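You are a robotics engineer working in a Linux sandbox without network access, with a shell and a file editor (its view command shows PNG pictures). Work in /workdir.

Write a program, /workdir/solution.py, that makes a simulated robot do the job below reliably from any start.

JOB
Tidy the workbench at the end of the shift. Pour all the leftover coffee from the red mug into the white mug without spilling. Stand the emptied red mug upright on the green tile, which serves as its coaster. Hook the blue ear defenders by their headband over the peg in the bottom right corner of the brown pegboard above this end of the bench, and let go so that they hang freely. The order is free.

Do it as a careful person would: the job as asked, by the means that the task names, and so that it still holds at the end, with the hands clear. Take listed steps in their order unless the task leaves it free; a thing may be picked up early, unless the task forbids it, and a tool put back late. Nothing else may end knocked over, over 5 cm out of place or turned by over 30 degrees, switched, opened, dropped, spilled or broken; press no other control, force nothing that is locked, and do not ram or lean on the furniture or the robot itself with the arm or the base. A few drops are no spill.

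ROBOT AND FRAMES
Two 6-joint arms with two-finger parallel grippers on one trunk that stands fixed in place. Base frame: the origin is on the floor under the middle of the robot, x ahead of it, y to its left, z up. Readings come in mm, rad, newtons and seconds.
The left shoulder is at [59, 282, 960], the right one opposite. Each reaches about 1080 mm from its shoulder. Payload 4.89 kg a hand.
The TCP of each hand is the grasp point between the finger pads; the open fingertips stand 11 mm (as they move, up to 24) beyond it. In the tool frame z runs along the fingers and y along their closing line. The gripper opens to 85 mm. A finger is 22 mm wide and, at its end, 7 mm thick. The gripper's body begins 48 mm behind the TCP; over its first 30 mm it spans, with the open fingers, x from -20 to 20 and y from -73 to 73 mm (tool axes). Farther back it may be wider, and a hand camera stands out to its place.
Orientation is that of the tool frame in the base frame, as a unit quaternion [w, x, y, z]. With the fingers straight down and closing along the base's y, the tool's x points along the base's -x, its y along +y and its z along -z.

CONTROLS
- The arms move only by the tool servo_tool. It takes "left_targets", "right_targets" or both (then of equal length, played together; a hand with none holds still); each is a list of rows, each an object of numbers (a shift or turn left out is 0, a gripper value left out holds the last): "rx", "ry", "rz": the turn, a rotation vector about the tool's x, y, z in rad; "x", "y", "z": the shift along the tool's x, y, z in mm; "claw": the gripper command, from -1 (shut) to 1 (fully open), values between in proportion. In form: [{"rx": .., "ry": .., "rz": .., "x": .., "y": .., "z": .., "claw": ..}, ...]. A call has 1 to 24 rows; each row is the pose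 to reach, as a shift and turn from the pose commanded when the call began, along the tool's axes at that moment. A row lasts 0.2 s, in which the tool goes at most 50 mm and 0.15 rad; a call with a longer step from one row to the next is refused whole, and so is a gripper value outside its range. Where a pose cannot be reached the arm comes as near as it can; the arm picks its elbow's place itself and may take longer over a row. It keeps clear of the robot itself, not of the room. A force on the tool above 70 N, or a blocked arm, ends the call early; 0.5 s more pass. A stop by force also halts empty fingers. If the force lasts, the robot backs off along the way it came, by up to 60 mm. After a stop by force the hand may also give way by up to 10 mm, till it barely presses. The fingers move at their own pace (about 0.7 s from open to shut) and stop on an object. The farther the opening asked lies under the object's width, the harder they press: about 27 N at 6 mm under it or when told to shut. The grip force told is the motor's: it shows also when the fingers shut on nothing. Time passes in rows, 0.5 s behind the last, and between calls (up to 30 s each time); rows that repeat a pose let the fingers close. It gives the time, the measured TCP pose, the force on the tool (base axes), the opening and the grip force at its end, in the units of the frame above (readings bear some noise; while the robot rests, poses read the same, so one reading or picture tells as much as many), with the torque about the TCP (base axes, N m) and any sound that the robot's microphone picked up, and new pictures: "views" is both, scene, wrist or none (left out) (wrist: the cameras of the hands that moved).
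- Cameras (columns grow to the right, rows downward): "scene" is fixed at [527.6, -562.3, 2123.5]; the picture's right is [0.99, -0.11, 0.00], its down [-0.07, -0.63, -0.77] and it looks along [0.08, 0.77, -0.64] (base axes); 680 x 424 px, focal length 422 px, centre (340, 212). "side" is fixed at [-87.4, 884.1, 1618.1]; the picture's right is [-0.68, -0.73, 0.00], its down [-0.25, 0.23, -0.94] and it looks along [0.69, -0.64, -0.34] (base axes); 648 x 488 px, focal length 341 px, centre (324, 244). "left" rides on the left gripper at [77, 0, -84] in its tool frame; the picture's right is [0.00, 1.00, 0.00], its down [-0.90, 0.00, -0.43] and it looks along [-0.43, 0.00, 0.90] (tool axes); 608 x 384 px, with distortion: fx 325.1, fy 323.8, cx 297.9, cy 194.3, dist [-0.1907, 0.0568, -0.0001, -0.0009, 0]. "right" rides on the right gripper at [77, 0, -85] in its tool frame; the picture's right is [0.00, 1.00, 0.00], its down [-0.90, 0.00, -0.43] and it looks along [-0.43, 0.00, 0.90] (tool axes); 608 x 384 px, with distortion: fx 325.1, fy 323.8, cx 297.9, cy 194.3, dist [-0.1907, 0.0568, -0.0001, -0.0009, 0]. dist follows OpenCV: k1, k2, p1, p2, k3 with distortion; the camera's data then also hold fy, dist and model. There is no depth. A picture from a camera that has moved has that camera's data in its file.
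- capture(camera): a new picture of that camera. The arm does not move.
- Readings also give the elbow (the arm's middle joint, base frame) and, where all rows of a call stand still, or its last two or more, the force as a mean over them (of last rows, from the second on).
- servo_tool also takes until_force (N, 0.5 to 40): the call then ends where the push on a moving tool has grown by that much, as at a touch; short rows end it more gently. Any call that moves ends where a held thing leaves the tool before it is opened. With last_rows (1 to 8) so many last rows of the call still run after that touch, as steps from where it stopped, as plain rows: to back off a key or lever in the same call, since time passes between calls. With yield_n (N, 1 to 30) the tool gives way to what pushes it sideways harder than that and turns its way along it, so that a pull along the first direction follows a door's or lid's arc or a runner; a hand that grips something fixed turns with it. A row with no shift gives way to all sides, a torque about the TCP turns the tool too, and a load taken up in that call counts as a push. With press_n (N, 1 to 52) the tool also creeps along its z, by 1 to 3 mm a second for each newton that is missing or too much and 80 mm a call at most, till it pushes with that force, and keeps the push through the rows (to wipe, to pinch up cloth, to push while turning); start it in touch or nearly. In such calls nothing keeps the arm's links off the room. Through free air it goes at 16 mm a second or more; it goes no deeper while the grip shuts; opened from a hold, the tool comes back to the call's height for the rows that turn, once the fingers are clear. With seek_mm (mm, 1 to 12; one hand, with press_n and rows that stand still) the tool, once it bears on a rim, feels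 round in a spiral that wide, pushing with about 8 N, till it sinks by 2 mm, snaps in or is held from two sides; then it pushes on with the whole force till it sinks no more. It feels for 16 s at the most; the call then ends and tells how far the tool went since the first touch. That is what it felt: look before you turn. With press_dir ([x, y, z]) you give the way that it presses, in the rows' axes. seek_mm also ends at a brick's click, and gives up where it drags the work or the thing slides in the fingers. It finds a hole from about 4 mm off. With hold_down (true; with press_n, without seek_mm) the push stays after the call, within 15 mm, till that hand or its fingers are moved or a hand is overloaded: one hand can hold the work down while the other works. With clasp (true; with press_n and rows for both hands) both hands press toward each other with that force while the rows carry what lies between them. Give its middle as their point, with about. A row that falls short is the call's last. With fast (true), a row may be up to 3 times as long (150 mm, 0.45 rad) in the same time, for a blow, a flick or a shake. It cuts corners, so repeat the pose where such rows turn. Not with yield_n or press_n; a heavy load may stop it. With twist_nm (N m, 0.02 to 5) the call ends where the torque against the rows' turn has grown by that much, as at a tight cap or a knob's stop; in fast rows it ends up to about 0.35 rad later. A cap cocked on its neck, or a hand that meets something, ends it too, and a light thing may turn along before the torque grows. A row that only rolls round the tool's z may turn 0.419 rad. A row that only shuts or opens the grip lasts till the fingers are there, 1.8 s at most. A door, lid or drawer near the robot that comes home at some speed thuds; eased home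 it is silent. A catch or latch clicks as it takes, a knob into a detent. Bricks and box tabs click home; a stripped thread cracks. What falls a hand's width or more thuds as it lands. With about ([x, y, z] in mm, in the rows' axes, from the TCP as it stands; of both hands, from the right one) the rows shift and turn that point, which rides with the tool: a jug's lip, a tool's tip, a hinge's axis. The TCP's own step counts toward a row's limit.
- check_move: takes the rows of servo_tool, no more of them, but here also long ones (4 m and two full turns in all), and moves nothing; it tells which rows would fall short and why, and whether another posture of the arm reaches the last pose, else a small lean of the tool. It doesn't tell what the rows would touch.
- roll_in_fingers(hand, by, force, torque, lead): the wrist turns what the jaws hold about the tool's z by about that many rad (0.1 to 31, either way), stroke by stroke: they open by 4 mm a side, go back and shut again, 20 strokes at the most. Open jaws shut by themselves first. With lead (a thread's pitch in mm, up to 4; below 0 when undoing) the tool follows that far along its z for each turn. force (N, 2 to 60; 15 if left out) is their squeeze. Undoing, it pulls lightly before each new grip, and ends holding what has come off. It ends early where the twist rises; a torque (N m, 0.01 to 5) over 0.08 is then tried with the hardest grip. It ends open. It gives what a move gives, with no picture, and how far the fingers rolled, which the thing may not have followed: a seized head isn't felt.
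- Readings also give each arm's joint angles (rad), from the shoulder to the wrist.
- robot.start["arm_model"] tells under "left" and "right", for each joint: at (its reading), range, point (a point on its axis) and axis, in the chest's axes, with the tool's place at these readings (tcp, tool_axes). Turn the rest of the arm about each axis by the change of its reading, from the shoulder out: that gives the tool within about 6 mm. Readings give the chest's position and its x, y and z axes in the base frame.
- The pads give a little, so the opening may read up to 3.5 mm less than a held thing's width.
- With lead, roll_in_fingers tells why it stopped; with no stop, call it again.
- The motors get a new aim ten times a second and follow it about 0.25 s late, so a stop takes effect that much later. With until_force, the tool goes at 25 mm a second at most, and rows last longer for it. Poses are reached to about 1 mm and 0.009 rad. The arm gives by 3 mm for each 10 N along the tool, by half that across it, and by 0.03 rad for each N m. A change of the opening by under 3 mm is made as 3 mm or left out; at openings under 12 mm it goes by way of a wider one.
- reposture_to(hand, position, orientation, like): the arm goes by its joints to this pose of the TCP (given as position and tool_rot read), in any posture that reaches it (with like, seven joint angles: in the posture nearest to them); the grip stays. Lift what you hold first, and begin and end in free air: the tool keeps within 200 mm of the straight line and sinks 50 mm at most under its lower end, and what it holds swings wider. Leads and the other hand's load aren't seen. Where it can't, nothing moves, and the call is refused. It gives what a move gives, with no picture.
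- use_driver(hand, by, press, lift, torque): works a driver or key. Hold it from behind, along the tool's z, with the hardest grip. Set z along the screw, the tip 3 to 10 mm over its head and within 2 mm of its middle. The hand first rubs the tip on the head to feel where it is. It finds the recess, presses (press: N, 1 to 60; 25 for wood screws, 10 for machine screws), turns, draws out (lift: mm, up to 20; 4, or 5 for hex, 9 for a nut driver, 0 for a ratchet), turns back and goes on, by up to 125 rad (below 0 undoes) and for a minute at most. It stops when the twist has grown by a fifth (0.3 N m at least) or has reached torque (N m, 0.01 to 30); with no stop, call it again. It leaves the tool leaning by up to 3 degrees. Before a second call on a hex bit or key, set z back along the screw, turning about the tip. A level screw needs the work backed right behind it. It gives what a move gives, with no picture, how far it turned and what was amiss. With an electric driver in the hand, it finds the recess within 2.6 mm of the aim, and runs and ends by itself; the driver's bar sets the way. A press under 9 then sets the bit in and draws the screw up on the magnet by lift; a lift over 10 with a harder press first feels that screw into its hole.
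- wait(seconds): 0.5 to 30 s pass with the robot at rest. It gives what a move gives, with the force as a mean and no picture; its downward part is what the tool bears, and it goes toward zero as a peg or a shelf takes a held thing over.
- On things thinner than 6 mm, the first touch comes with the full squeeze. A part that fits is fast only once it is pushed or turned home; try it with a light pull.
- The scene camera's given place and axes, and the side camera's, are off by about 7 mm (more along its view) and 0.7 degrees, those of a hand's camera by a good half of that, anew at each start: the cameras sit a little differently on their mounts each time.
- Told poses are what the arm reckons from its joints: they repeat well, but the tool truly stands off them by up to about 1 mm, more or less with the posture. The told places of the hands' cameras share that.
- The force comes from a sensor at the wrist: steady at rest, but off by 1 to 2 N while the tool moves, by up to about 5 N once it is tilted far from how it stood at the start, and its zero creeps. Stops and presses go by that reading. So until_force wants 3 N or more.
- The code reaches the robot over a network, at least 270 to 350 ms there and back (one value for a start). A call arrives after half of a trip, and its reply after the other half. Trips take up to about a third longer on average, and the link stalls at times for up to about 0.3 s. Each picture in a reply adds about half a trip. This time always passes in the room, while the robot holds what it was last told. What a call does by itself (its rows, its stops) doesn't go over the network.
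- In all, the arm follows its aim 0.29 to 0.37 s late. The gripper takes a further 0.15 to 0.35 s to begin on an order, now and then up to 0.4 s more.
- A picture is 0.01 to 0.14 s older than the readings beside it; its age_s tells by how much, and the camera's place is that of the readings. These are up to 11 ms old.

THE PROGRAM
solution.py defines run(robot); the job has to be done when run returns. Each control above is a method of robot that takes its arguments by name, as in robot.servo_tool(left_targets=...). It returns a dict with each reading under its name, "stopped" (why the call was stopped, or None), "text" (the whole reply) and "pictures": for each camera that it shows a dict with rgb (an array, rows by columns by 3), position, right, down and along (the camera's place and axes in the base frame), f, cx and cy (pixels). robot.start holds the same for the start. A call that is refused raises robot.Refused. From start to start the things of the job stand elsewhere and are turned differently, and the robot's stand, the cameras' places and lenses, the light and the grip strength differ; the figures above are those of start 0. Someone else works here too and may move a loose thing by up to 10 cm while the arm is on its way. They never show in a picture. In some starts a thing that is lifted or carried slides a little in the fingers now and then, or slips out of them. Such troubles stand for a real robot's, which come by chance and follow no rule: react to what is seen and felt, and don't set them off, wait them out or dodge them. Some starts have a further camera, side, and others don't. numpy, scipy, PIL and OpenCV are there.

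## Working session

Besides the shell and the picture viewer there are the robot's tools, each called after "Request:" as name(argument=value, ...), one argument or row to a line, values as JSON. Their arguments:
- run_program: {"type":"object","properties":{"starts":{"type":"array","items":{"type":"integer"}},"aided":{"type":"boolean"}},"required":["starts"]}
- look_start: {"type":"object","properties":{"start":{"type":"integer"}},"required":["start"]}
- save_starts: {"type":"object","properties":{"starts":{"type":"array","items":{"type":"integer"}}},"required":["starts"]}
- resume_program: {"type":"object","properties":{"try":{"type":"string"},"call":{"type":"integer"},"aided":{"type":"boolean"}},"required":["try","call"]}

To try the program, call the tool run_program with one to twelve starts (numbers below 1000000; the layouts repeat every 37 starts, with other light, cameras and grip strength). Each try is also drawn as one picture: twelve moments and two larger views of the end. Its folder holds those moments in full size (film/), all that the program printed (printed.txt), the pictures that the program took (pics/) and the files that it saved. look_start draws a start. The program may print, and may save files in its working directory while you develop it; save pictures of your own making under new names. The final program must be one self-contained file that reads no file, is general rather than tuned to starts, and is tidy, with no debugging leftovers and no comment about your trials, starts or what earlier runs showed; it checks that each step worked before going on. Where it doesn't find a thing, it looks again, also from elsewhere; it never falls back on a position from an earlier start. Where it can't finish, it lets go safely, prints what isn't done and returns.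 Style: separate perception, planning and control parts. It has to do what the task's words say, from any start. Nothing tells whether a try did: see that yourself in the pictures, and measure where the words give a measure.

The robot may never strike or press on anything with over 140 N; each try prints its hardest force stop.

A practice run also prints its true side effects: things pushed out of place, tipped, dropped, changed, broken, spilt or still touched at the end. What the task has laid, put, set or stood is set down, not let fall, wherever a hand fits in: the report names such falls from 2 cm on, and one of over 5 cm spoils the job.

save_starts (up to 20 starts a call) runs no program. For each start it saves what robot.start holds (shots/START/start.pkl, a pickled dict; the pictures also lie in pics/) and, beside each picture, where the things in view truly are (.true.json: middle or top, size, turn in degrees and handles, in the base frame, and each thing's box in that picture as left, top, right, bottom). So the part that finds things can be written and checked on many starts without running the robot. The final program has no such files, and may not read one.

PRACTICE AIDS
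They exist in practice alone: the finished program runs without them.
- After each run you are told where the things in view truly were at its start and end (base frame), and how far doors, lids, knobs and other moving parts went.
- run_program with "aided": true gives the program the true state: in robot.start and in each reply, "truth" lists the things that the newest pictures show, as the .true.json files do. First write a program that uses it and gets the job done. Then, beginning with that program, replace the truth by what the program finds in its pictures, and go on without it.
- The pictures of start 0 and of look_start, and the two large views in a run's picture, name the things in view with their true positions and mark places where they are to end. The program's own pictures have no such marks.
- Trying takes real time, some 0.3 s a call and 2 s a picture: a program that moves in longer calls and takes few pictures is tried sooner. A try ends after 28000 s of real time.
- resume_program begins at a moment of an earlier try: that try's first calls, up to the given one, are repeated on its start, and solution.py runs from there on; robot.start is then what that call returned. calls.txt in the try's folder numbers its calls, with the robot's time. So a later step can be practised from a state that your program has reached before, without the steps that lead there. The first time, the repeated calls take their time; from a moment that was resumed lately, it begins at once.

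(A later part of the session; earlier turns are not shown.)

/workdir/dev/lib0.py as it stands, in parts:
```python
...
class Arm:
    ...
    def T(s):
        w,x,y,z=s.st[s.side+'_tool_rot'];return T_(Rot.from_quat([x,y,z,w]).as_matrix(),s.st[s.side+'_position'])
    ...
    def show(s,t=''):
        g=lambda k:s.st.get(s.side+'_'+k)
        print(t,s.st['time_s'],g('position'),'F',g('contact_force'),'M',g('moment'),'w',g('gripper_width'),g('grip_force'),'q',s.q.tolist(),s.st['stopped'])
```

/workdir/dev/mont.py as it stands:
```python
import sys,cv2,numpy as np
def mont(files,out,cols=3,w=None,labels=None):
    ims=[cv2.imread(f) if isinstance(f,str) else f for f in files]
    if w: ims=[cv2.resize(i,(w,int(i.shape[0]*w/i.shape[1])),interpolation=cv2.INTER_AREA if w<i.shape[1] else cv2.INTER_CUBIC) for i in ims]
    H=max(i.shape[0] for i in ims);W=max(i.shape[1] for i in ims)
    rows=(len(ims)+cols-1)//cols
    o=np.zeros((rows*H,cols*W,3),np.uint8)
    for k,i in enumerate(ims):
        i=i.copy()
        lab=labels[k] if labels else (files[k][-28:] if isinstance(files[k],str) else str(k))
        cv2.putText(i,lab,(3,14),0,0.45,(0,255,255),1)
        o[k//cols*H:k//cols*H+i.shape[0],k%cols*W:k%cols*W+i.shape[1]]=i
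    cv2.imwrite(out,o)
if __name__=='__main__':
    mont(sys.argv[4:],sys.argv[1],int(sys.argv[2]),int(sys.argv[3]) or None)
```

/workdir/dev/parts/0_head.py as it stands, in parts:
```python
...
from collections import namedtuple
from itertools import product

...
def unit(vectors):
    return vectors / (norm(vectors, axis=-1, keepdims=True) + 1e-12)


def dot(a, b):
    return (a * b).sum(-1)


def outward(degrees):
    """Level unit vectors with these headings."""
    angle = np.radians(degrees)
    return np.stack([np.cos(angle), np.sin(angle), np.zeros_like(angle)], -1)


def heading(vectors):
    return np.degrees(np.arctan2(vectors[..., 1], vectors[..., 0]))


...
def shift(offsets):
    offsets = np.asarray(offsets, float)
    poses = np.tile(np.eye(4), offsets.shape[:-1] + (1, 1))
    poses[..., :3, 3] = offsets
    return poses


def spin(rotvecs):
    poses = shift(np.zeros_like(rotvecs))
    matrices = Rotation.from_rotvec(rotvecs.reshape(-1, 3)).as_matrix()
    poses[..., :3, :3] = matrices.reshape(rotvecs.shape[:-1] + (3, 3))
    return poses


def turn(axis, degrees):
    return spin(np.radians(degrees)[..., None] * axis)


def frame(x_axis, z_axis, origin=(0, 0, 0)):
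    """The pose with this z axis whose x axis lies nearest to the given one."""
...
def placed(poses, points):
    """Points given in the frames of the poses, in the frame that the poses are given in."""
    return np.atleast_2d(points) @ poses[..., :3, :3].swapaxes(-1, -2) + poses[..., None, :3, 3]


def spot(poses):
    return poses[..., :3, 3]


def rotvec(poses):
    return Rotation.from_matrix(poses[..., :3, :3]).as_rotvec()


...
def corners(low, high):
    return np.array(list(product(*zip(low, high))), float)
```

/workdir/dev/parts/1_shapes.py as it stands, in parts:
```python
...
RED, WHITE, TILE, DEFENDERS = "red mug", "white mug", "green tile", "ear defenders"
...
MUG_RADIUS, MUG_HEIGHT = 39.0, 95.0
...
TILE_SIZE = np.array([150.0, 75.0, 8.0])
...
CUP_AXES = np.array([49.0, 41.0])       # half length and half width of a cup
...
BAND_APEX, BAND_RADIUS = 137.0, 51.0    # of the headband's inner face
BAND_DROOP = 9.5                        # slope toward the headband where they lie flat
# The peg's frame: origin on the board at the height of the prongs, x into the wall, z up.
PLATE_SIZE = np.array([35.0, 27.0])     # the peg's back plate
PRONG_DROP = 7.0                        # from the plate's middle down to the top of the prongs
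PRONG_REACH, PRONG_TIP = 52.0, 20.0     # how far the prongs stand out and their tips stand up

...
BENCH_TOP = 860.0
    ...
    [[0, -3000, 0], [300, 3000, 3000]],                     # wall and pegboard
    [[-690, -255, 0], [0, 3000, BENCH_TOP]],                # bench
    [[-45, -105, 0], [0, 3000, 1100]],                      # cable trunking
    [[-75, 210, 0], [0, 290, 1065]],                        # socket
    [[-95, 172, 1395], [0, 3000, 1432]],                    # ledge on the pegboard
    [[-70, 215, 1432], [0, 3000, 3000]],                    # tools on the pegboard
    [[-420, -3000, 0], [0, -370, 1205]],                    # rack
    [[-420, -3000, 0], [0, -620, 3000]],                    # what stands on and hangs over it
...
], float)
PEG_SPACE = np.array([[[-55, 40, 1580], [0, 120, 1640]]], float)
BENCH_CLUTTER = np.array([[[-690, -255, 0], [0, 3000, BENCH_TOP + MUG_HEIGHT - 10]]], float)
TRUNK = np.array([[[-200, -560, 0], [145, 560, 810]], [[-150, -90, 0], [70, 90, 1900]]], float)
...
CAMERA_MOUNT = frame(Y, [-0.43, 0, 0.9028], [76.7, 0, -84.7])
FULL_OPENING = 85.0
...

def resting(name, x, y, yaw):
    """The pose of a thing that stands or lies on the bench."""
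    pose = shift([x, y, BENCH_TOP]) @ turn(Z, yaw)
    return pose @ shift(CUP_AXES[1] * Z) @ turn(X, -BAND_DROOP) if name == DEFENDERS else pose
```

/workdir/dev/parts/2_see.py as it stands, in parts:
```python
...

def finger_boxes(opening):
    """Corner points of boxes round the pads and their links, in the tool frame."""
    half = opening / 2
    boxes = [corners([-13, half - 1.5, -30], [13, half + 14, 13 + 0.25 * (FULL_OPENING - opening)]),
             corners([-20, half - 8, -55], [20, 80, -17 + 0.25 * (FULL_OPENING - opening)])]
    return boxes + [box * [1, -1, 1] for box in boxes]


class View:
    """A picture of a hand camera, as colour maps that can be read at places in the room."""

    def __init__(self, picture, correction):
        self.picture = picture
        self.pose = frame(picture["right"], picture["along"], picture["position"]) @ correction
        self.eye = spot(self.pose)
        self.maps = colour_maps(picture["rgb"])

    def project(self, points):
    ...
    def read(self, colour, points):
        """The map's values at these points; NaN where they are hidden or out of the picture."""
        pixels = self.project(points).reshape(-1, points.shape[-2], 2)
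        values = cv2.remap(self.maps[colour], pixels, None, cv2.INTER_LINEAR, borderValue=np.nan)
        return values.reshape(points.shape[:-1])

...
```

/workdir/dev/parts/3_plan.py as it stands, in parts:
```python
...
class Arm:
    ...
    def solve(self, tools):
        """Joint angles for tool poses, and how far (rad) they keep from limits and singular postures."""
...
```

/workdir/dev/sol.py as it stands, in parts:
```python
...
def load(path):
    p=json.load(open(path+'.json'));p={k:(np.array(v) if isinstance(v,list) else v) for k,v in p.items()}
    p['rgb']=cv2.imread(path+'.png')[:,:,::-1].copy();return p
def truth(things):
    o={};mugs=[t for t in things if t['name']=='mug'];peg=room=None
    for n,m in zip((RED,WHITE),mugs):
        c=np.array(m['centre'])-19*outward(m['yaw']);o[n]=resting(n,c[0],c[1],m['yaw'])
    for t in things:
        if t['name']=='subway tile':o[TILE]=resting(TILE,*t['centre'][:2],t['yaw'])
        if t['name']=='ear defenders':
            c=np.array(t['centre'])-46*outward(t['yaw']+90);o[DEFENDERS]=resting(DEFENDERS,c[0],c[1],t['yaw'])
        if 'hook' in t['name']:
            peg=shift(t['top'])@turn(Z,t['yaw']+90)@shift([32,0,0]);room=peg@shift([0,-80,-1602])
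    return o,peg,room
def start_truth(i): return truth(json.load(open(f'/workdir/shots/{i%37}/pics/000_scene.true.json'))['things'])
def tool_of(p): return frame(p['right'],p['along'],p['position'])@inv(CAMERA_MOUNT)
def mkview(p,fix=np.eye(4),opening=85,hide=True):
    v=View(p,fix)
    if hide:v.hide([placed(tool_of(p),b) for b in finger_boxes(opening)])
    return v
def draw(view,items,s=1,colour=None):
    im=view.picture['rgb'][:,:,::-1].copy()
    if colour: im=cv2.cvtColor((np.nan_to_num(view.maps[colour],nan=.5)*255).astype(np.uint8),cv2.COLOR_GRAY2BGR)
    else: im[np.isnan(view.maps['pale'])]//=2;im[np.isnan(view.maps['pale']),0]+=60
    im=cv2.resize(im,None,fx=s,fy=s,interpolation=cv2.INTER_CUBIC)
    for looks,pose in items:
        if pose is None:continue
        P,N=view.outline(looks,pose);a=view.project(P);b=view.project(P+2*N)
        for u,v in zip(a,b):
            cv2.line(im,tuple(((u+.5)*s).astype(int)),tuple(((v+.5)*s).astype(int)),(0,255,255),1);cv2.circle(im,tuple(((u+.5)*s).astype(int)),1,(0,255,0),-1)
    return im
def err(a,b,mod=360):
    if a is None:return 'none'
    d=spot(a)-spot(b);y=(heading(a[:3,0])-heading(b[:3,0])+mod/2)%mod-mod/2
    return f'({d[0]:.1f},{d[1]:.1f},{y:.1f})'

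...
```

View /tmp/a.png

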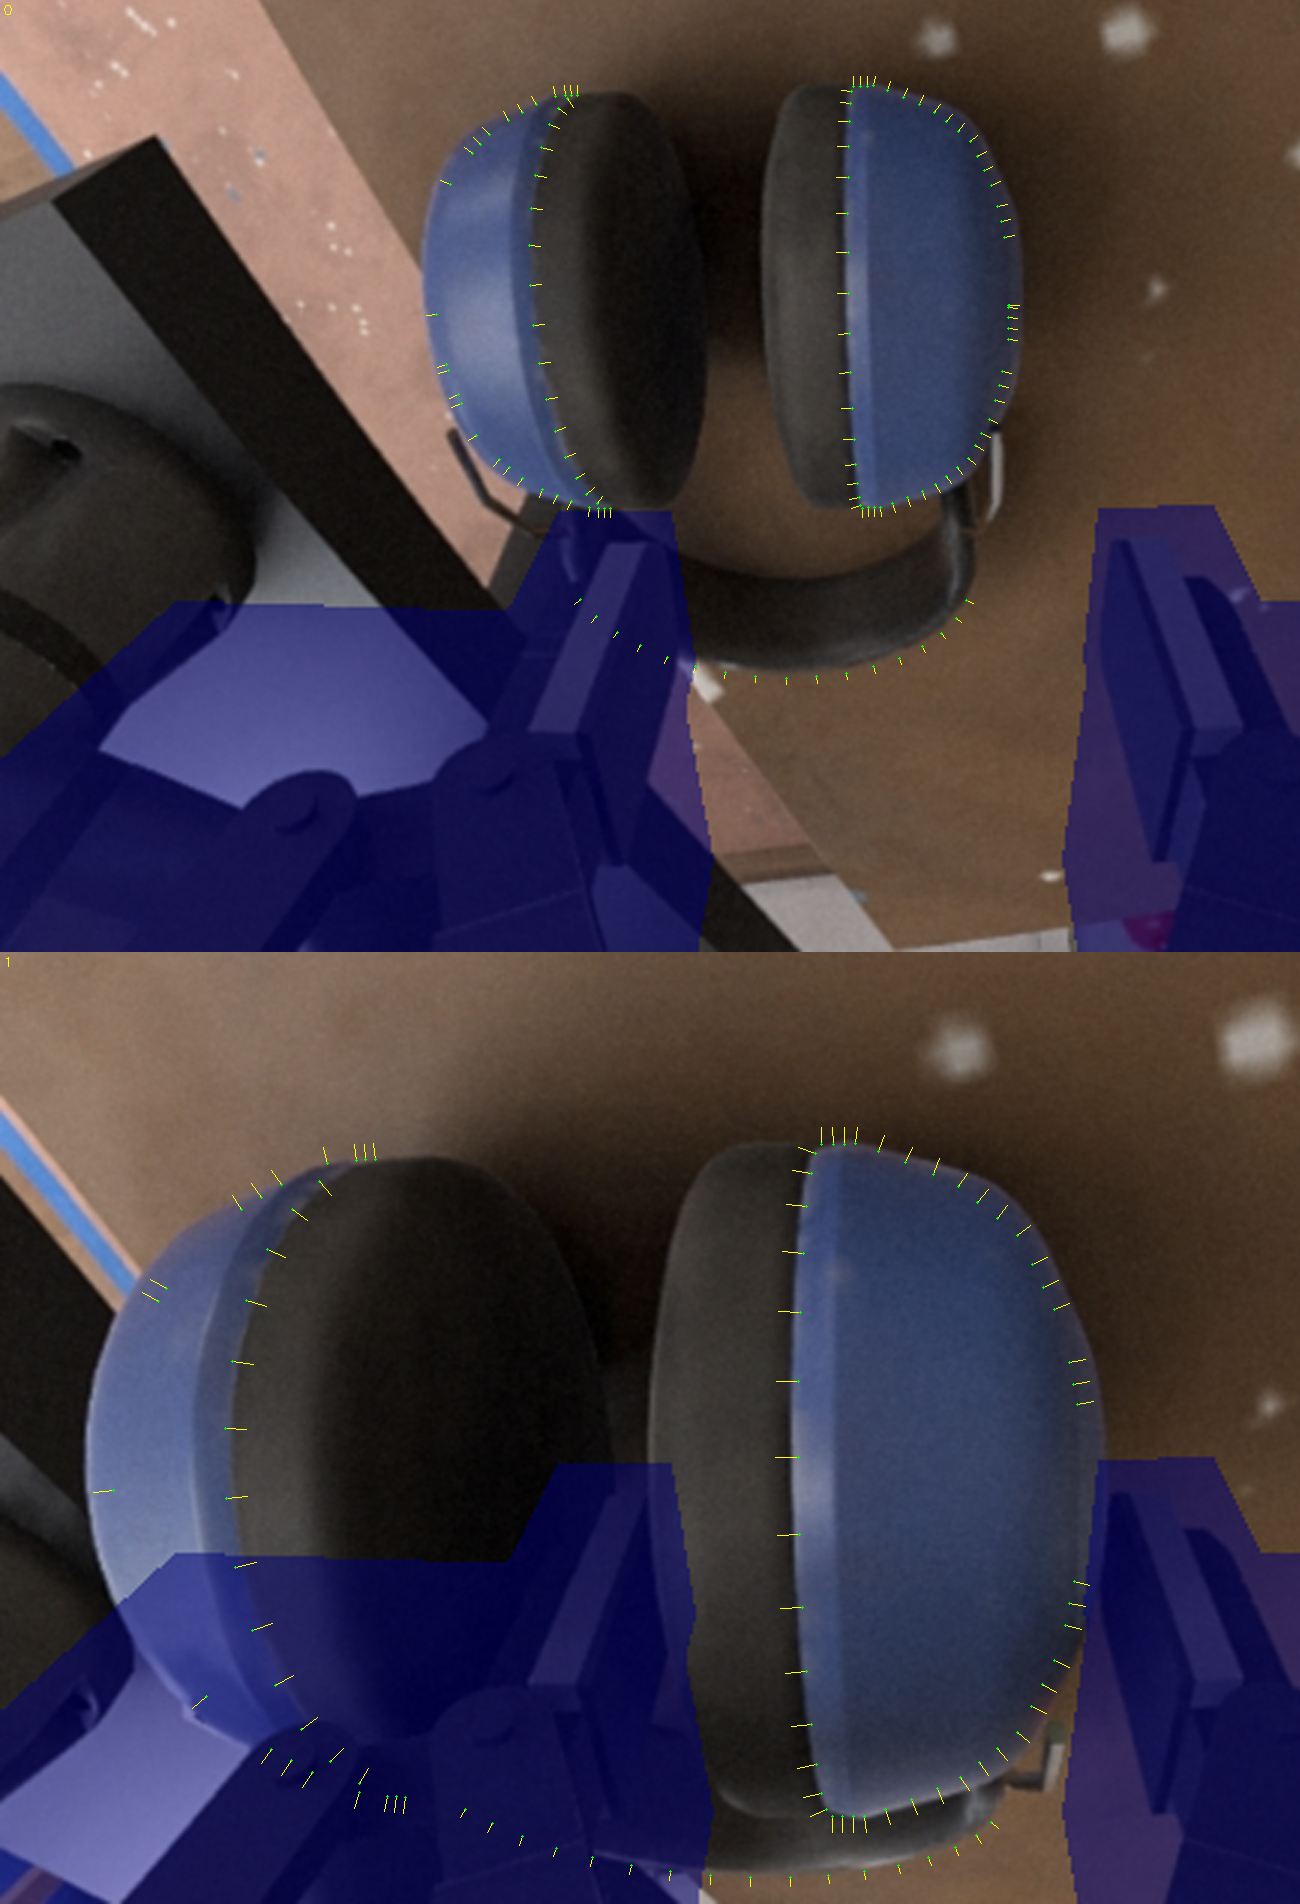

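```bash
cd /workdir/dev; python3 - <<'EOF'
import re
s=open('parts/2_see.py').read()
a=s.index('def finger_boxes');b=s.index('class View')
s=s[:a]+'''def finger_solids(opening):
    """Corner points of solids round the pads and their links, in the tool frame."""
    reach = shift([0, opening / 2, 0.26 * (FULL_OPENING - opening)])
    pad, knuckle = corners([-12, -0.8, -30], [12, 13, 12]), corners([-15, -1, -55], [15, 27, -23])
    link = np.vstack([placed(reach, corners([-15, 10, -40], [15, 27, -25])), corners([-15, 20, -70], [15, 66, -55])])
    solids = [placed(reach, pad), placed(reach, knuckle), link]
    return solids + [solid * [1, -1, 1] for solid in solids]


'''+s[b:]
open('parts/2_see.py','w').write(s)
EOF
sed -i 's/finger_boxes/finger_solids/' sol.py; cat > t1.py <<'EOF'
from sol import *
fix=FIX0
ims=[]
for n,o in (('004_start0/pics/042',85),('005_start0/pics/049',61.6),('005_start0/pics/020',51),('006_start0/pics/080',76.8)):
    p=load(f'../runs/{n}_left');v=mkview(p,fix,o,False)
    im=cv2.resize(np.clip(p['rgb'][:,:,::-1]*1.6,0,255).astype(np.uint8),None,fx=2,fy=2,interpolation=cv2.INTER_CUBIC)
    for b in finger_solids(o):
        cv2.polylines(im,[cv2.convexHull((v.project(placed(tool_of(p),b))*2).astype(np.int32))],True,(0,255,0),1)
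    ims.append(im[440:])
mont(ims,'/tmp/a.png',1)
EOF
OMP_NUM_THREADS=1 python3 t1.py
```

```text
(no output)
```

View /tmp/a.png

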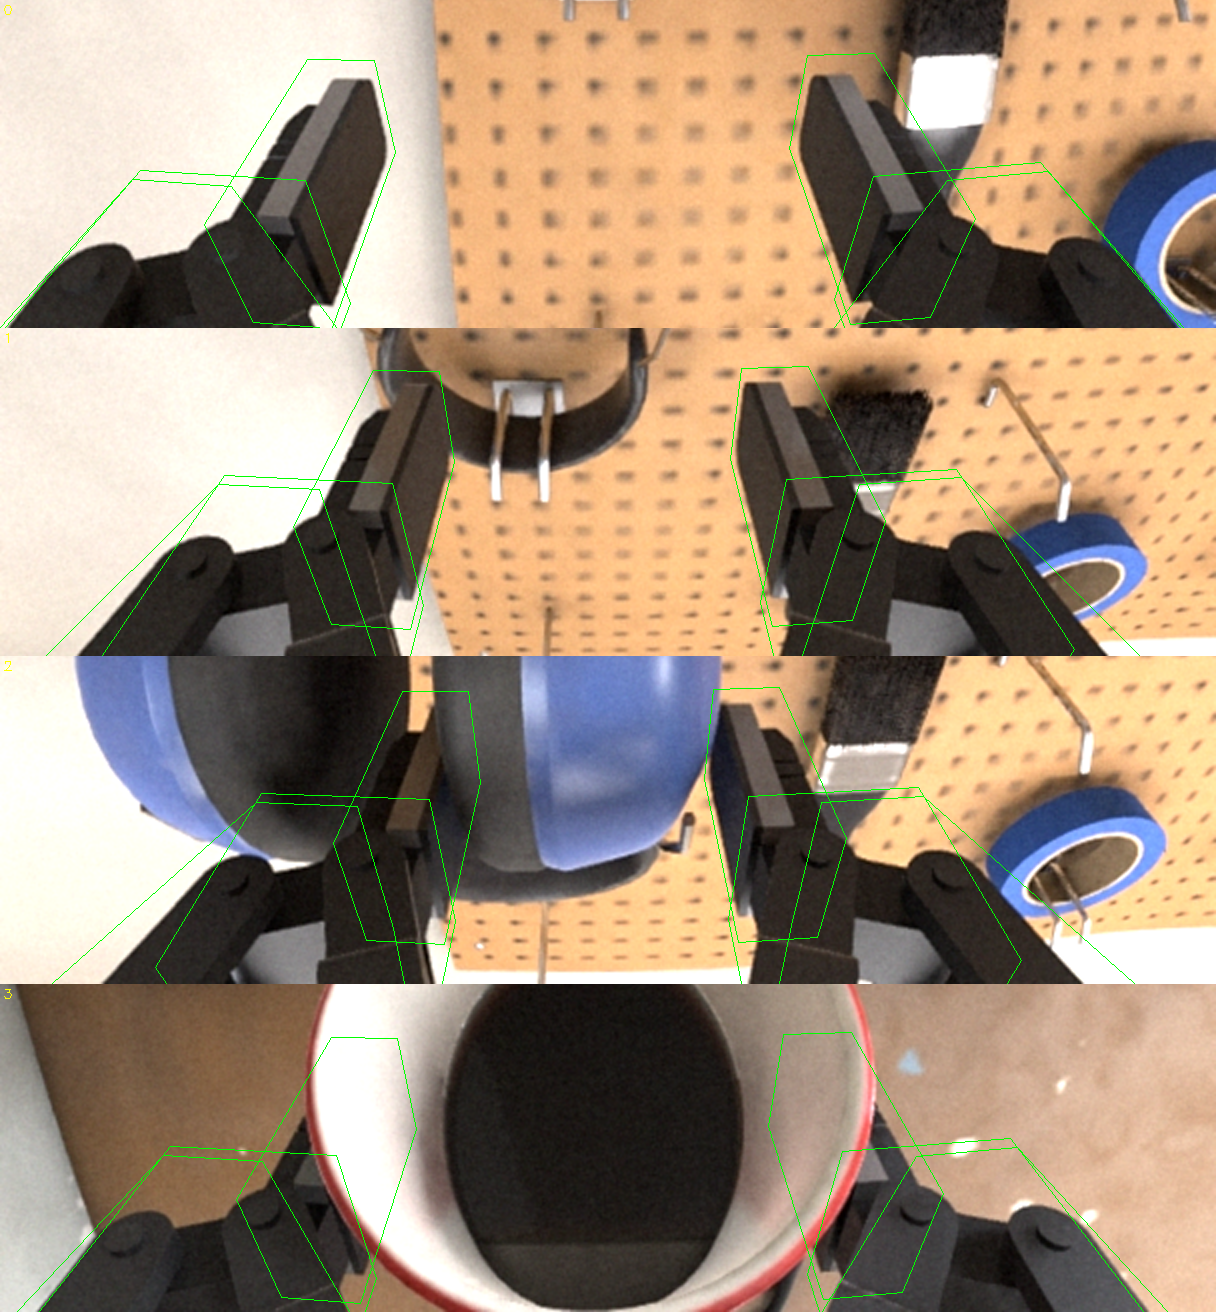

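```bash
cd /workdir/dev; cat > parts/2_see.py <<'EOF'
# ======================================================================================
# Perception
# ======================================================================================

# Everything is found by its edges. outline(eye) gives, in the thing's own frame, points on an
# outline as seen from eye and outward normals that stand square to the lines of sight. colour
# names a map of the picture that is about 1 higher just inside the outline than just outside.
Edge = namedtuple("Edge", "colour outline")

# The ways in which a fit may move a thing, as rows of (shift, rotation) in its own frame.
SLIDE_X, SLIDE_Y, SLIDE_Z, TURN_X, TURN_Y, TURN_Z = np.diag([1, 1, 1, 0.02, 0.02, 0.02])
SURE = 0.62             # how well an outline must show for a thing to count as seen


def colour_maps(rgb):
    logs = np.log(cv2.GaussianBlur(rgb.astype(np.float32), (0, 0), 0.7) + 10)
    red, green, blue = logs.transpose(2, 0, 1)

    def ramp(values, low, high):
        return np.clip((values - low) / (high - low), 0, 1)

    brown = ramp(red - blue, 0.25, 0.55)
    return {"pale": logs.min(-1) / 0.45, "dark": -logs.max(-1) / 0.45, "brown": brown, "grey": 1 - brown,
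            "red": ramp(red - green, 0.42, 0.65), "blue": ramp(blue - red, 0.0, 0.3),
            "green": ramp(green - np.maximum(red, blue), 0.0, 0.12),
            "shade": -np.exp(logs).mean(-1) / 70}


def camera_pose(picture):
    return frame(picture["right"], picture["along"], picture["position"])


class View:
    """A picture of a hand camera, as colour maps that can be read at places in the room."""

    def __init__(self, picture, correction):
        self.picture = picture
        self.pose = camera_pose(picture) @ correction
        self.eye = spot(self.pose)
        self.maps = colour_maps(picture["rgb"])

    def project(self, points):
        picture = self.picture
        local = ((points - self.eye) @ self.pose[:3, :3]).astype(np.float32)
        depth = np.maximum(local[..., 2], 1e-2)
        u, v = np.clip(local[..., 0] / depth, -3, 3), np.clip(local[..., 1] / depth, -3, 3)
        k1, k2, p1, p2 = picture["dist"][:4]
        r2 = u * u + v * v
        gain = 1 + r2 * (k1 + k2 * r2) + 2 * (p1 * v + p2 * u)
        pixels = np.stack([(u * gain + p2 * r2) * picture["f"] + picture["cx"],
                           (v * gain + p1 * r2) * picture["fy"] + picture["cy"]], -1)
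        return np.where(local[..., 2:] > 1, pixels, -99).astype(np.float32)

    def read(self, colour, points):
        """The map's values at these points; NaN where they are hidden or out of the picture."""
        pixels = self.project(points).reshape(-1, points.shape[-2], 2)
        values = cv2.remap(self.maps[colour], pixels, None, cv2.INTER_LINEAR, borderValue=np.nan)
        return values.reshape(points.shape[:-1])

    def hide(self, pose, solids):
        """Blank out what lies behind convex solids, each given by points in the frame of the pose."""
        hidden = np.zeros(self.picture["rgb"].shape[:2], np.uint8)
        for points in solids:
            cv2.fillConvexPoly(hidden, cv2.convexHull(self.project(placed(pose, points)).astype(np.int32)), 1)
        for values in self.maps.values():
            values[hidden > 0] = np.nan

    def outline(self, edge, pose):
        points, normals = edge.outline(placed(inv(pose), self.eye)[0])
        return placed(pose, points), normals @ pose[:3, :3].T

    def pixel_size(self, points):
        return norm(points - self.eye, axis=-1, keepdims=True) / self.picture["f"]

    def contrast(self, colour, points, across):
        return self.read(colour, points - across) - self.read(colour, points + across)


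# ---- outlines

def crease(points, tangents, outwards, eye):
    """An outline along an edge that stays put on the thing."""
    normals = unit(np.cross(tangents, points - eye))
    return points, normals * np.sign(dot(normals, outwards))[:, None]


def polyline(vertices, facing, step, eye):
    """An outline along straight edges that run anticlockwise round the facing direction."""
    points, tangents = [], []
    for a, b in zip(np.array(vertices[:-1], float), np.array(vertices[1:], float)):
        count = max(1, round(norm(b - a) / step))
        points += [a + (b - a) * (index + 0.5) / count for index in range(count)]
        tangents += [b - a] * count
    return crease(np.array(points), np.array(tangents), np.cross(tangents, facing), eye)


def skyline(solid, count, eye):
    """The outline of a convex solid, given by points on it."""
    middle = solid.mean(0)
    local = (solid - eye) @ frame(X + 0.1 * Y, middle - eye)[:3, :3]
    flat = local[:, :2] / np.maximum(local[:, 2:], 1)
    hull = cv2.convexHull(flat.astype(np.float32), returnPoints=False)[:, 0]
    hull = np.r_[hull, hull[0]]
    way = np.r_[0, np.cumsum(norm(np.diff(flat[hull], axis=0), axis=1))]
    stations = (np.arange(count)[:, None] + [0.2, 0.5, 0.8]) / count * way[-1]
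    before, points, after = np.stack([np.interp(stations.T, way, values) for values in solid[hull].T], -1)
    return crease(points, after - before, points - middle, eye)


def joined(*outlines):
    return tuple(np.vstack(parts) for parts in zip(*outlines))


def finger_solids(opening):
    """Boxes round the pads and their links, in the tool frame."""
    reach = shift([0, opening / 2, 0.26 * (FULL_OPENING - opening)])
    solids = [placed(reach, corners([-12, -0.8, -30], [12, 13, 12])),
              placed(reach, corners([-15, -1, -65], [15, 28, -29]))]
    return solids + [solid * [1, -1, 1] for solid in solids]


RING = outward(np.arange(0, 360, 7.5))
RECTANGLE = np.array([[1, 1], [-1, 1], [-1, -1], [1, -1], [1, 1]]) / 2
MUG_SOLID = np.vstack([radius * RING + height * Z for radius, height in ((37, 1), (39.5, MUG_HEIGHT - 1))])
MUG_AND_HANDLE = [MUG_SOLID * [1.05, 1.05, 1.02], corners([35, -9, 8], [80, 9, 90])]
SEAM = 28.5             # from the ear defenders' middle to where a cushion meets its blue shell
SHELL_RING = np.roll(RING * [*CUP_AXES, 0], 1, axis=1)
SHELL_SOLID = np.vstack([depth * X + size * SHELL_RING for depth, size in (
    (SEAM, 1), (33, 1), (44, 0.92), (52.5, 0.78), (58, 0.55), (61, 0.3), (62, 0.05))])


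def lining_outline(eye):
    """Where the red mug's white lining ends at the rim."""
    return crease(38.0 * RING + (MUG_HEIGHT - 0.5) * Z, np.cross(Z, RING), RING, eye)


def mug_outline(eye):
    return skyline(MUG_SOLID, 56, eye)


def handle_outline(eye):
    arc = np.array([[47, 0, 81], [52, 0, 81], [57, 0, 79], [61, 0, 76], [65, 0, 71], [68, 0, 64]], float)
    normals = unit(np.cross(np.gradient(arc, axis=0), arc - eye))
    return joined((arc + 6 * normals, normals), (arc - 6 * normals, -normals))


def tile_outline(eye):
    return skyline(corners(-TILE_SIZE * [0.5, 0.5, -0.2], TILE_SIZE * [0.5, 0.5, 1]), 56, eye)


def shells_outline(eye):
    """Both blue shells: the rounded skyline, and the seam where it faces the eye."""
    outlines = []
    for side in (1, -1):
        points, normals = skyline(SHELL_SOLID * [side, 1, 1], 44, eye)
        rounded = abs(points[:, 0]) > SEAM + 1
        seam = side * SEAM * X + SHELL_RING
        facing = dot(unit(SHELL_RING), unit(eye - seam)) > 0.15
        outlines += [(points[rounded], normals[rounded]),
                     crease(seam[facing], np.cross(X, SHELL_RING / [1, *CUP_AXES ** 2])[facing], -side * X, eye)]
    return joined(*outlines)


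def band_outline(eye):
    """The headband's outer skyline."""
    radial = outward(np.linspace(10, 170, 25))
    middle = radial * (BAND_RADIUS + 3) + (BAND_APEX - BAND_RADIUS) * Y
    edge = middle + np.where(dot(radial, eye - middle) < 0, 15.5, -15.5)[:, None] * np.sign(eye[2]) * Z
    return crease(edge, np.cross(Z, radial), radial, eye)


def plate_outline(eye):
    return polyline(np.c_[np.full(5, -1), RECTANGLE * (PLATE_SIZE + 2) + [0, PRONG_DROP]], X, 3, eye)


def board_outline(eye):
    """The pegboard's edges, from its bottom right corner."""
    return polyline([450 * Z, 0 * Z, 550 * Y], X, 15, eye)


def pads_outline(eye):
    """The tips of the fully open fingers."""
    half = FULL_OPENING / 2
    tip = np.array([[9.5, half + 6, 9.5], [9.5, half + 0.7, 9.5], [5, half, 10.5], [-7, half, 10.3],
                    [-10.4, half, 4], [-10.5, half, -18]])
    sight = np.array([10, half, 0]) - eye
    return joined(*(polyline(points, -mirror[1] * sight * mirror, 1.5, eye)
                    for mirror in np.array([[1, 1, 1], [1, -1, 1]])
                    for points in (tip[:2] * mirror, tip[2:4] * mirror, tip[4:] * mirror)))


EDGES = {RED: [Edge("pale", lining_outline)], WHITE: [Edge("pale", mug_outline)],
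         TILE: [Edge("green", tile_outline)],
         DEFENDERS: [Edge("blue", shells_outline), Edge("dark", band_outline)]}
PLATE, BOARD, PADS = [Edge("grey", plate_outline)], [Edge("brown", board_outline)], [Edge("shade", pads_outline)]


# ---- matching outlines

def support(contrasts, share=0.6):
    """How well an outline shows, from 0 to 1; less if under that share of it is in view."""
    seen = np.isfinite(contrasts).sum(-1)
    return np.nansum(np.clip(contrasts, 0, 1), -1) / np.maximum(seen, share * contrasts.shape[-1])


def contrasts_along(view, edges, pose):
    contrasts = []
    for edge in edges:
        points, normals = view.outline(edge, pose)
        across = normals * np.maximum(2.0, 2.2 * view.pixel_size(points))
        contrasts.append(view.contrast(edge.colour, points, across))
    return np.concatenate(contrasts)


def match(view, edges, pose, share=0.6):
    return support(contrasts_along(view, edges, pose), share)


def share_in_view(view, name, pose):
    return np.isfinite(contrasts_along(view, EDGES[name], pose)).mean()


def scan(view, edges, seeds, offsets, count=4, share=0.6):
    """The best few poses among the seeds, each shifted by whichever offset suits it best."""
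    results = []
    for seed in seeds:
        points, normals = view.outline(edges[0], seed)
        scores = support(view.contrast(edges[0].colour, points + offsets[:, None], 4.5 * normals), share)
        results.append((scores.max(), shift(offsets[scores.argmax()]) @ seed))
    return [pose for score, pose in sorted(results, key=lambda result: -result[0])[:count] if score > 0.3]


def fit(views, edges, pose, freedoms, spans=(7, 4, 2.5, 2)):
    """Move a pose within its freedoms until its outlines lie on the edges in the pictures."""
    freedoms = np.array(freedoms)
    for span in spans:
        rows, misses, weights = [], [], []
        for view, edge in product(views, edges):
            points, normals = view.outline(edge, pose)
            size = view.pixel_size(points)
            steps = np.maximum(span, 2 * size) * np.linspace(-1, 1, 41)
            slopes = view.contrast(edge.colour, points[:, None] + steps[..., None] * normals[:, None],
                                   1.2 * (size * normals)[:, None])
            slopes = np.nan_to_num(slopes) * np.isfinite(slopes).all(1, keepdims=True)
            strength = slopes.max(1)
            peak = np.maximum(slopes - 0.8 * strength[:, None], 0) + 1e-9
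            misses.append(dot(peak, steps) / peak.sum(1))
            weights.append(np.clip(strength - 0.15, 0, 0.5) * 2)
            local, turned = placed(inv(pose), points), normals @ pose[:3, :3]
            rows.append(np.c_[turned, np.cross(local, turned)] @ freedoms.T)
        rows, misses, weights = np.vstack(rows), np.concatenate(misses), np.concatenate(weights)
        move, trust = np.zeros(len(freedoms)), weights
        for _ in range(6):
            move = np.linalg.solve((rows.T * trust) @ rows + 0.1 * np.eye(len(move)), (rows.T * trust) @ misses)
            trust = weights / (1 + ((misses - rows @ move) / (0.25 * span)) ** 2) ** 2
        twist = move @ freedoms
        pose = pose @ shift(twist[:3]) @ spin(twist[3:])
    return pose


def surest(view, edges, poses, share=0.6):
    """The pose whose outlines show best, if they show well enough."""
    scores = [match(view, edges, pose, share) for pose in poses]
    return poses[np.argmax(scores)] if scores and max(scores) > SURE else None


def freedoms_in(pose, *freedoms):
    """Freedoms along and about the axes of a frame that has this pose in the thing's frame."""
    shifts, turns = np.hsplit(np.array(freedoms).reshape(-1, 3).dot(pose[:3, :3].T).reshape(-1, 6), 2)
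    return np.c_[shifts + np.cross(spot(pose), turns), turns]


def lattice(reach, step, axes=(X, Y)):
    steps = np.arange(-reach, reach + 0.1, step)
    return np.array(list(product(steps, repeat=len(axes)))) @ np.array(axes)


# ---- the camera, the pegboard and the peg

def camera_correction(pictures, mount):
    """The correction to the told camera pose that puts the open fingertips where they show."""
    brightest = np.max([picture["rgb"] for picture in pictures], axis=0)
    view = View({**pictures[-1], "rgb": brightest}, np.eye(4))
    tool = view.pose @ inv(mount)
    seeds = tool @ shift(np.outer((-12, -6, 0, 6, 12), mount[:3, 2]))
    freedoms = freedoms_in(mount, SLIDE_X, SLIDE_Y, SLIDE_Z, TURN_Z)
    seen = surest(view, PADS, [fit([view], PADS, seed, freedoms, (4, 3, 2, 1, 1))
                               for seed in scan(view, PADS, seeds, lattice(12, 2, view.pose[:3, :2].T))])
    return None if seen is None else inv(view.pose) @ tool @ inv(seen) @ view.pose


def sight_corner(view):
    """The direction from the camera to the pegboard's bottom right corner, if it is in view."""
    ahead = outward(heading(view.pose[:3, 2]))
    right, down = np.meshgrid(np.linspace(-1.3, 1.3, 651), np.linspace(-0.8, 0.9, 426))
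    rays = ahead + right[..., None] * np.cross(ahead, Z) - down[..., None] * Z
    brown = view.read("brown", view.eye + 1000 * rays)
    mask = cv2.morphologyEx((brown > 0.5).astype(np.uint8), cv2.MORPH_OPEN, np.ones((5, 5)))
    _, labels, stats, _ = cv2.connectedComponentsWithStats(mask)
    for label in 1 + np.argsort(-stats[1:, cv2.CC_STAT_AREA]):
        rows, columns = np.nonzero(labels == label)
        if len(rows) < 2500:
            break
        column = int(np.percentile(columns, 99.7))
        row = rows[abs(columns - column) < 6].max()
        beside = brown[max(row - 50, 0):row, column + 6:column + 30]
        below = brown[row + 8:row + 24, column - 20:column]
        if down[rows.min(), 0] < -0.1 and all(wall.size and (wall < 0.5).mean() > 0.7 for wall in (beside, below)):
            return unit(rays[row, column])
    return None


def crossing(eyes, rays):
    """The point nearest to all lines of sight, and by how much the worst of them misses it."""
    across = np.eye(3) - np.einsum("ni,nj->nij", rays, rays)
    point = np.linalg.solve(across.sum(0) + 1e-9 * np.eye(3), np.einsum("nij,nj->i", across, eyes))
    return point, norm(np.einsum("nij,nj->ni", across, point - np.array(eyes)), axis=1).max()


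def find_board(views):
    """The pose of the pegboard's bottom right corner, from views taken at different places."""
    sights = [(view, sight_corner(view)) for view in views]
    for (first, ray), (second, other_ray) in combinations([sight for sight in sights if sight[1] is not None], 2):
        corner, miss = crossing([first.eye, second.eye], np.array([ray, other_ray]))
        if miss > 20 or dot(ray, other_ray) > np.cos(np.radians(10)):
            continue
        fits = [fit([first, second], BOARD, seed, [SLIDE_X, SLIDE_Y, SLIDE_Z, TURN_Z / 4], (20, 12, 6, 4))
                for seed in shift(corner) @ turn(Z, heading(ray + other_ray) + np.arange(-75, 76, 5))]
        scores = [match(first, BOARD, pose, 0.4) + match(second, BOARD, pose, 0.4) for pose in fits]
        if max(scores) > 2 * SURE:
            return fits[np.argmax(scores)]
    return None


def find_peg(views, board):
    """The pose of the peg nearest to the pegboard's corner, from views taken at different places."""
    seeds = board @ shift([[0, left, up] for left, up in product(range(30, 200, 60), range(30, 480, 60))])
    sights = [(view, spot(fit([view], PLATE, seed, [SLIDE_Y, SLIDE_Z])))
              for view in views for seed in scan(view, PLATE, seeds, lattice(30, 3, board[:3, 1:3].T), 6)]
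    pegs = []
    for (first, place), (second, other_place) in combinations(sights, 2):
        eyes = np.array([first.eye, second.eye])
        point, miss = crossing(eyes, unit(np.array([place, other_place]) - eyes))
        if norm(first.eye - second.eye) > 80 and miss < 5 and abs(placed(inv(board), point)[0, 0]) < 30:
            peg = fit([first, second], PLATE, shift(point - spot(board)) @ board, [SLIDE_X, SLIDE_Y, SLIDE_Z], (3, 2))
            if match(first, PLATE, peg) + match(second, PLATE, peg) > 1.1:
                pegs.append(peg)
    return min(pegs, key=lambda peg: norm(spot(peg) - spot(board)), default=None)


# ---- the things

def with_handle(view, mug, colour):
    """The mug's pose turned to where its handle shows best, and how well it does."""
    handle = [Edge(colour, handle_outline)]
    best = max(mug @ turn(Z, np.arange(0, 360, 6)), key=lambda pose: match(view, handle, pose))
    best = fit([view], handle, best, [TURN_Z], (4, 3))
    return best, match(view, handle, best)


def is_red(view, mug):
    near_side = MUG_RADIUS * outward(heading(view.eye - spot(mug)) + np.array([-25, 0, 25]))
    wall = spot(mug) + np.vstack([near_side + height * Z for height in (25, 45, 65)])
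    return support(view.read("red", wall)) > 0.4 or with_handle(view, mug, "red")[1] > 0.55


def find(view, name, places):
    """The pose of a thing that rests within 30 mm of one of these places, if it shows there."""
    edges, is_mug = EDGES[name], name in (RED, WHITE)
    if not is_mug:
        around = places[:, None] + lattice(45, 9) + (60 if name == DEFENDERS else 8) * Z
        places = places[support(view.read(edges[0].colour, around), 1) > 0.12]
    seeds = [resting(name, place, yaw) for place, yaw in product(places, [0] if is_mug else range(0, 180, 10))]
    poses = scan(view, edges, seeds, lattice(30, 5), 6, 0.5)
    if name == DEFENDERS:
        poses = [resting(name, spot(pose) * [1, 1, 0] + BENCH_TOP * Z, heading(pose[:3, 0]) + half)
                 for pose, half in product(poses, (0, 180))]
    level = turn(X, BAND_DROOP if name == DEFENDERS else 0)
    freedoms = freedoms_in(level, SLIDE_X, SLIDE_Y, TURN_Z)[:2 if is_mug else 3]
    poses = [fit([view], edges, pose, freedoms) for pose in poses]
    if not is_mug:
        return surest(view, edges, poses, 0.5)
    mug = surest(view, edges, [pose for pose in poses if is_red(view, pose) == (name == RED)])
    return None if mug is None else with_handle(view, mug, "red" if name == RED else "pale")[0]


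def find_held(view, tool, load):
    """The pose of a thing in the fingers, which may have slid between the pads and swung about them."""
    edges = EDGES[load.name]
    seeds = tool @ turn(Y, np.arange(-20, 21, 5)) @ inv(load.grasp)
    seeds = scan(view, edges, seeds, lattice(21, 3, tool[:3, [0, 2]].T), 9, 0.5)
    freedoms = freedoms_in(load.grasp, SLIDE_X, SLIDE_Y, SLIDE_Z, TURN_Y, TURN_X / 8, TURN_Z / 8)
    return surest(view, edges, [fit([view], edges, seed, freedoms, (5, 3, 2, 1.5, 1.5)) for seed in seeds], 0.5)


def find_hanging(view, peg):
    """The pose of the ear defenders if they hang on the peg."""
    edges = EDGES[DEFENDERS]
    seeds = scan(view, edges, [hanging(peg)], lattice(18, 3, peg[:3, :3].T))
    freedoms = [SLIDE_X, SLIDE_Y, SLIDE_Z, TURN_X / 3, TURN_Y / 3, TURN_Z]
    return surest(view, edges, [fit([view], edges, seed, freedoms, (9, 7, 4, 2.5, 2)) for seed in seeds], 0.5)


def coffee_shows(view, mug, lip):
    """Whether a dark stream runs down the tipped mug's lining to the lip with this heading."""
    lining = [placed(mug, 35 * outward(lip + off) + np.outer(MUG_HEIGHT - np.arange(4, 25, 2), Z))
              for off in np.arange(-60, 61, 4)]
    darkness = np.median(np.nan_to_num(view.read("dark", np.array(lining)), nan=-99), axis=1)
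    seen = darkness[darkness > -99]
    return darkness[10:-10].max() > np.percentile(seen, 30) + 1.5 if len(seen) else False


EOF
python3 - <<'EOF'
s=open('parts/0_head.py').read()
s=s.replace("from itertools import product","from itertools import combinations, product")
open('parts/0_head.py','w').write(s)
s=open('parts/1_shapes.py').read()
s=s.replace("PLATE_SIZE = np.array([35.0, 27.0])","PLATE_SIZE = np.array([35.0, 28.0])").replace("PRONG_DROP = 7.0 ","PRONG_DROP = 5.0 ").replace("PRONG_REACH, PRONG_TIP = 52.0, 20.0","PRONG_REACH, PRONG_TIP = 51.0, 20.0")
s=s.replace("[[-690, -255, 0], [0, 3000, BENCH_TOP]], ","[[-694, -255, 0], [0, 3000, BENCH_TOP]], ").replace("[[-45, -105","[[-49, -105").replace("[[-75, 210","[[-79, 210").replace("[[-95, 172","[[-99, 172").replace("[[-70, 215","[[-74, 215").replace("[[-420, -3000","[[-424, -3000").replace("[[[-55, 40, 1580]","[[[-60, 40, 1580]").replace("[[[-690, -255, 0]","[[[-694, -255, 0]")
a=s.index("def resting")
s=s[:a]+'''def resting(name, place, yaw):
    """The pose of a thing that stands or lies on this place."""
    pose = shift(place) @ turn(Z, yaw)
    return pose @ shift(CUP_AXES[1] * Z) @ turn(X, -BAND_DROOP) if name == DEFENDERS else pose


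def hanging(peg):
    """The pose of the ear defenders that hang on the peg, their cups lying against the board."""
    return peg @ shift([-CUP_AXES[1], 0, -BAND_APEX]) @ turn(Y, 6) @ frame(-Y, -X)


'''
open('parts/1_shapes.py','w').write(s)
s=open('sol.py').read()
s=s.replace("resting(n,c[0],c[1],m['yaw'])","resting(n,[c[0],c[1],m['foot_top_z'][0]],m['yaw'])").replace("resting(TILE,*t['centre'][:2],t['yaw'])","resting(TILE,[*t['centre'][:2],860],t['yaw'])").replace("resting(DEFENDERS,c[0],c[1],t['yaw'])","resting(DEFENDERS,[c[0],c[1],860],t['yaw'])").replace("-19*outward","-18.5*outward")
s=s.replace("v.hide([placed(tool_of(p),b) for b in finger_solids(opening)])","v.hide(tool_of(p),finger_solids(opening))")
s=s.replace("""    for looks,pose in items:
        if pose is None:continue
        P,N=view.outline(looks,pose)""","""    for looks,pose in [(e,pose) for E,pose in items for e in E]:
        if pose is None:continue
        P,N=view.outline(looks,pose)""")
open('sol.py','w').write(s)
EOF
cat > t1.py <<'EOF'
from sol import *
fix=FIX0
th,peg,room=start_truth(0)
M=[]
for i in range(37):
    st=pickle.load(open(f'../shots/{i}/start.pkl','rb'))
    for s in('left','right'):
        w,x,y,z=st[s+'_tool_rot'];T=shift(st[s+'_position']);T[:3,:3]=Rotation.from_quat([x,y,z,w]).as_matrix()
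        m=inv(CAMERA_MOUNT)@inv(T)@camera_pose(st['pictures'][s]);M.append(np.r_[spot(m),np.degrees(rotvec(m))])
print(np.min(M,0),np.max(M,0))
cells=placed(room,np.array([[x,y,860] for x in np.arange(-670,0,60) for y in np.arange(-240,440,60)]))
for n in ('000','002','005','007','010','013','017','020','022','025','027'):
    v=mkview(load(f'../runs/004_start0/pics/{n}_left'),fix);o=n
    for name in EDGES:
        t=time.time();P=find(v,name,cells);o+=f" | {name[:3]} {err(P,th[name],180 if name==TILE else 360)} {match(v,EDGES[name],th[name] if P is None else P):.2f} v{share_in_view(v,name,th[name]):.1f} {time.time()-t:.1f}s"
    print(o)
V={n:mkview(load(f'../runs/004_start0/pics/{n}_left'),fix) for n in ('030','032','035','037','040','042')}
board=room@shift([0,0,1298])
for a,b in combinations(V,2):
    t=time.time();P=find_peg([V[a],V[b]],board);print(a,b,None if P is None else (spot(P)-spot(peg),match(V[a],PLATE,P).round(2),match(V[b],PLATE,P).round(2)),round(time.time()-t,1))
EOF
OMP_NUM_THREADS=1 python3 t1.py
```

```text
[-0.5 -1.7 -0.4 -0.2 -0.1 -0.1] [0.7 0.4 7.1 0.2 0.1 0.1]
000 | red (-1.8,-0.2,0.7) 0.93 v1.0 0.2s | whi (0.7,1.2,-65.2) 0.93 v1.0 0.2s | gre (-2.8,-3.7,-0.7) 0.85 v0.7 0.1s | ear (-1.1,-0.2,-0.1) 0.71 v0.8 0.3s
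002 | red (-0.9,-0.3,2.3) 0.99 v1.0 0.2s | whi (0.4,1.3,0.9) 0.98 v1.0 0.3s | gre (-1.9,-2.6,-0.5) 0.83 v0.8 0.1s | ear (-0.9,-0.2,-0.4) 0.70 v0.5 0.3s
005 | red none 0.00 v0.0 0.2s | whi none 0.00 v0.0 0.3s | gre none 0.00 v0.0 0.0s | ear (0.5,0.3,0.4) 0.84 v0.9 0.3s
007 | red none 0.00 v0.0 0.2s | whi none 0.00 v0.0 0.3s | gre none 0.00 v0.0 0.0s | ear (-0.9,0.7,0.8) 0.84 v1.0 0.3s
010 | red none 0.00 v0.0 0.2s | whi none 0.00 v0.0 0.3s | gre none 0.00 v0.0 0.0s | ear (0.2,0.4,1.3) 0.79 v0.9 0.4s
013 | red none 0.00 v0.0 0.2s | whi none 0.52 v0.3 0.3s | gre none 0.00 v0.1 0.0s | ear (-0.7,0.3,0.7) 0.89 v1.0 0.3s
017 | red none 0.00 v0.0 0.2s | whi none 0.00 v0.0 0.3s | gre none 0.00 v0.0 0.0s | ear (-0.9,0.7,-0.3) 0.71 v1.0 0.4s
020 | red (-0.7,-1.2,1.2) 1.00 v1.0 0.2s | whi none 0.15 v0.1 0.2s | gre none 0.00 v0.0 0.0s | ear none 0.10 v0.1 0.0s
022 | red (0.6,-1.5,-0.6) 0.81 v1.0 0.2s | whi (1.9,-0.8,-22.0) 0.92 v0.7 0.3s | gre none 0.73 v0.5 0.1s | ear none 0.00 v0.0 0.0s
025 | red (1.0,-1.0,172.8) 0.66 v0.4 0.2s | whi (0.1,0.7,1.0) 0.94 v1.0 0.3s | gre (0.7,2.0,-0.7) 0.54 v0.4 0.1s | ear none 0.00 v0.0 0.0s
027 | red (-1.2,-0.2,1.0) 0.98 v1.0 0.2s | whi (1.3,-0.8,71.9) 0.95 v0.7 0.3s | gre none 0.47 v0.3 0.0s | ear none 0.00 v0.0 0.0s
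030 032 None 0.1
030 035 None 0.1
030 037 None 0.1
030 040 None 0.1
030 042 None 0.1
032 035 (array([-4.8, -0.4, -2.3]), np.float64(0.81), np.float64(0.83)) 0.1
032 037 (array([-3.1, -2.1, -1.7]), np.float64(0.76), np.float64(0.82)) 0.1
032 040 (array([-1.8,  1.3, -1.3]), np.float64(0.76), np.float64(0.85)) 0.1
032 042 (array([8.9, 0. , 1.7]), np.float64(0.77), np.float64(0.78)) 0.1
035 037 (array([-1.5, -1. , -0.1]), np.float64(0.81), np.float64(0.81)) 0.2
035 040 (array([ 1. , -0.7,  1.5]), np.float64(0.8), np.float64(0.85)) 0.2
035 042 (array([-1.1, -0.5,  0.5]), np.float64(0.81), np.float64(0.86)) 0.1
037 040 (array([ 0. , -0.1,  0.5]), np.float64(0.81), np.float64(0.85)) 0.2
037 042 (array([-0.9, -0.9,  0.5]), np.float64(0.81), np.float64(0.84)) 0.1
040 042 (array([ 0.3, -0.1,  0.8]), np.float64(0.85), np.float64(0.85)) 0.1
```

```bash
cd /workdir/dev; cat > t1.py <<'EOF'
from sol import *
fix=FIX0
th,peg,room=start_truth(0)
ims=[]
for n in ('004_start0/pics/000','004_start0/pics/002','004_start0/pics/020','004_start0/pics/022','004_start0/pics/025','004_start0/pics/027','006_start0/pics/063','006_start0/pics/080'):
    v=mkview(load(f'../runs/{n}_left'),fix)
    for name,col in((RED,'red'),(WHITE,'pale')):
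        if share_in_view(v,name,th[name])<0.5 or (name==RED and '080' in n):continue
        H=[Edge(col,handle_outline)];P,s=with_handle(v,th[name],col)
        print(n,name,err(P,th[name]),round(s,2),round(match(v,H,th[name]),2))
        c=v.project(spot(th[name])[None]+80*Z)[0];sc=3 if norm(v.eye-spot(th[name]))>330 else 2
        im=draw(v,[(H,P),(H,th[name])],sc);x0,y0=np.maximum(0,(c*sc-200).astype(int));ims.append(im[y0:y0+400,x0:x0+400])
mont(ims,'/tmp/a.png',4)
EOF
OMP_NUM_THREADS=1 python3 t1.py
```

```text
004_start0/pics/000 red mug (0.0,0.0,-0.5) 0.97 0.97
004_start0/pics/000 white mug (0.0,0.0,-150.9) 0.35 0.04
004_start0/pics/002 red mug (0.0,0.0,-5.6) 0.47 0.49
004_start0/pics/002 white mug (0.0,0.0,2.2) 0.66 0.63
004_start0/pics/020 red mug (0.0,0.0,1.0) 0.7 0.93
004_start0/pics/022 red mug (0.0,0.0,0.9) 0.6 0.63
004_start0/pics/022 white mug (0.0,0.0,-57.3) 0.36 0.01
004_start0/pics/025 white mug (0.0,0.0,1.7) 0.64 0.92
004_start0/pics/027 red mug (0.0,0.0,1.6) 0.88 0.93
004_start0/pics/027 white mug (0.0,0.0,-146.2) 0.25 0.0
006_start0/pics/063 red mug (0.0,0.0,-1.4) 0.68 0.66
006_start0/pics/080 white mug (0.0,0.0,-1.4) 0.52 0.74
```

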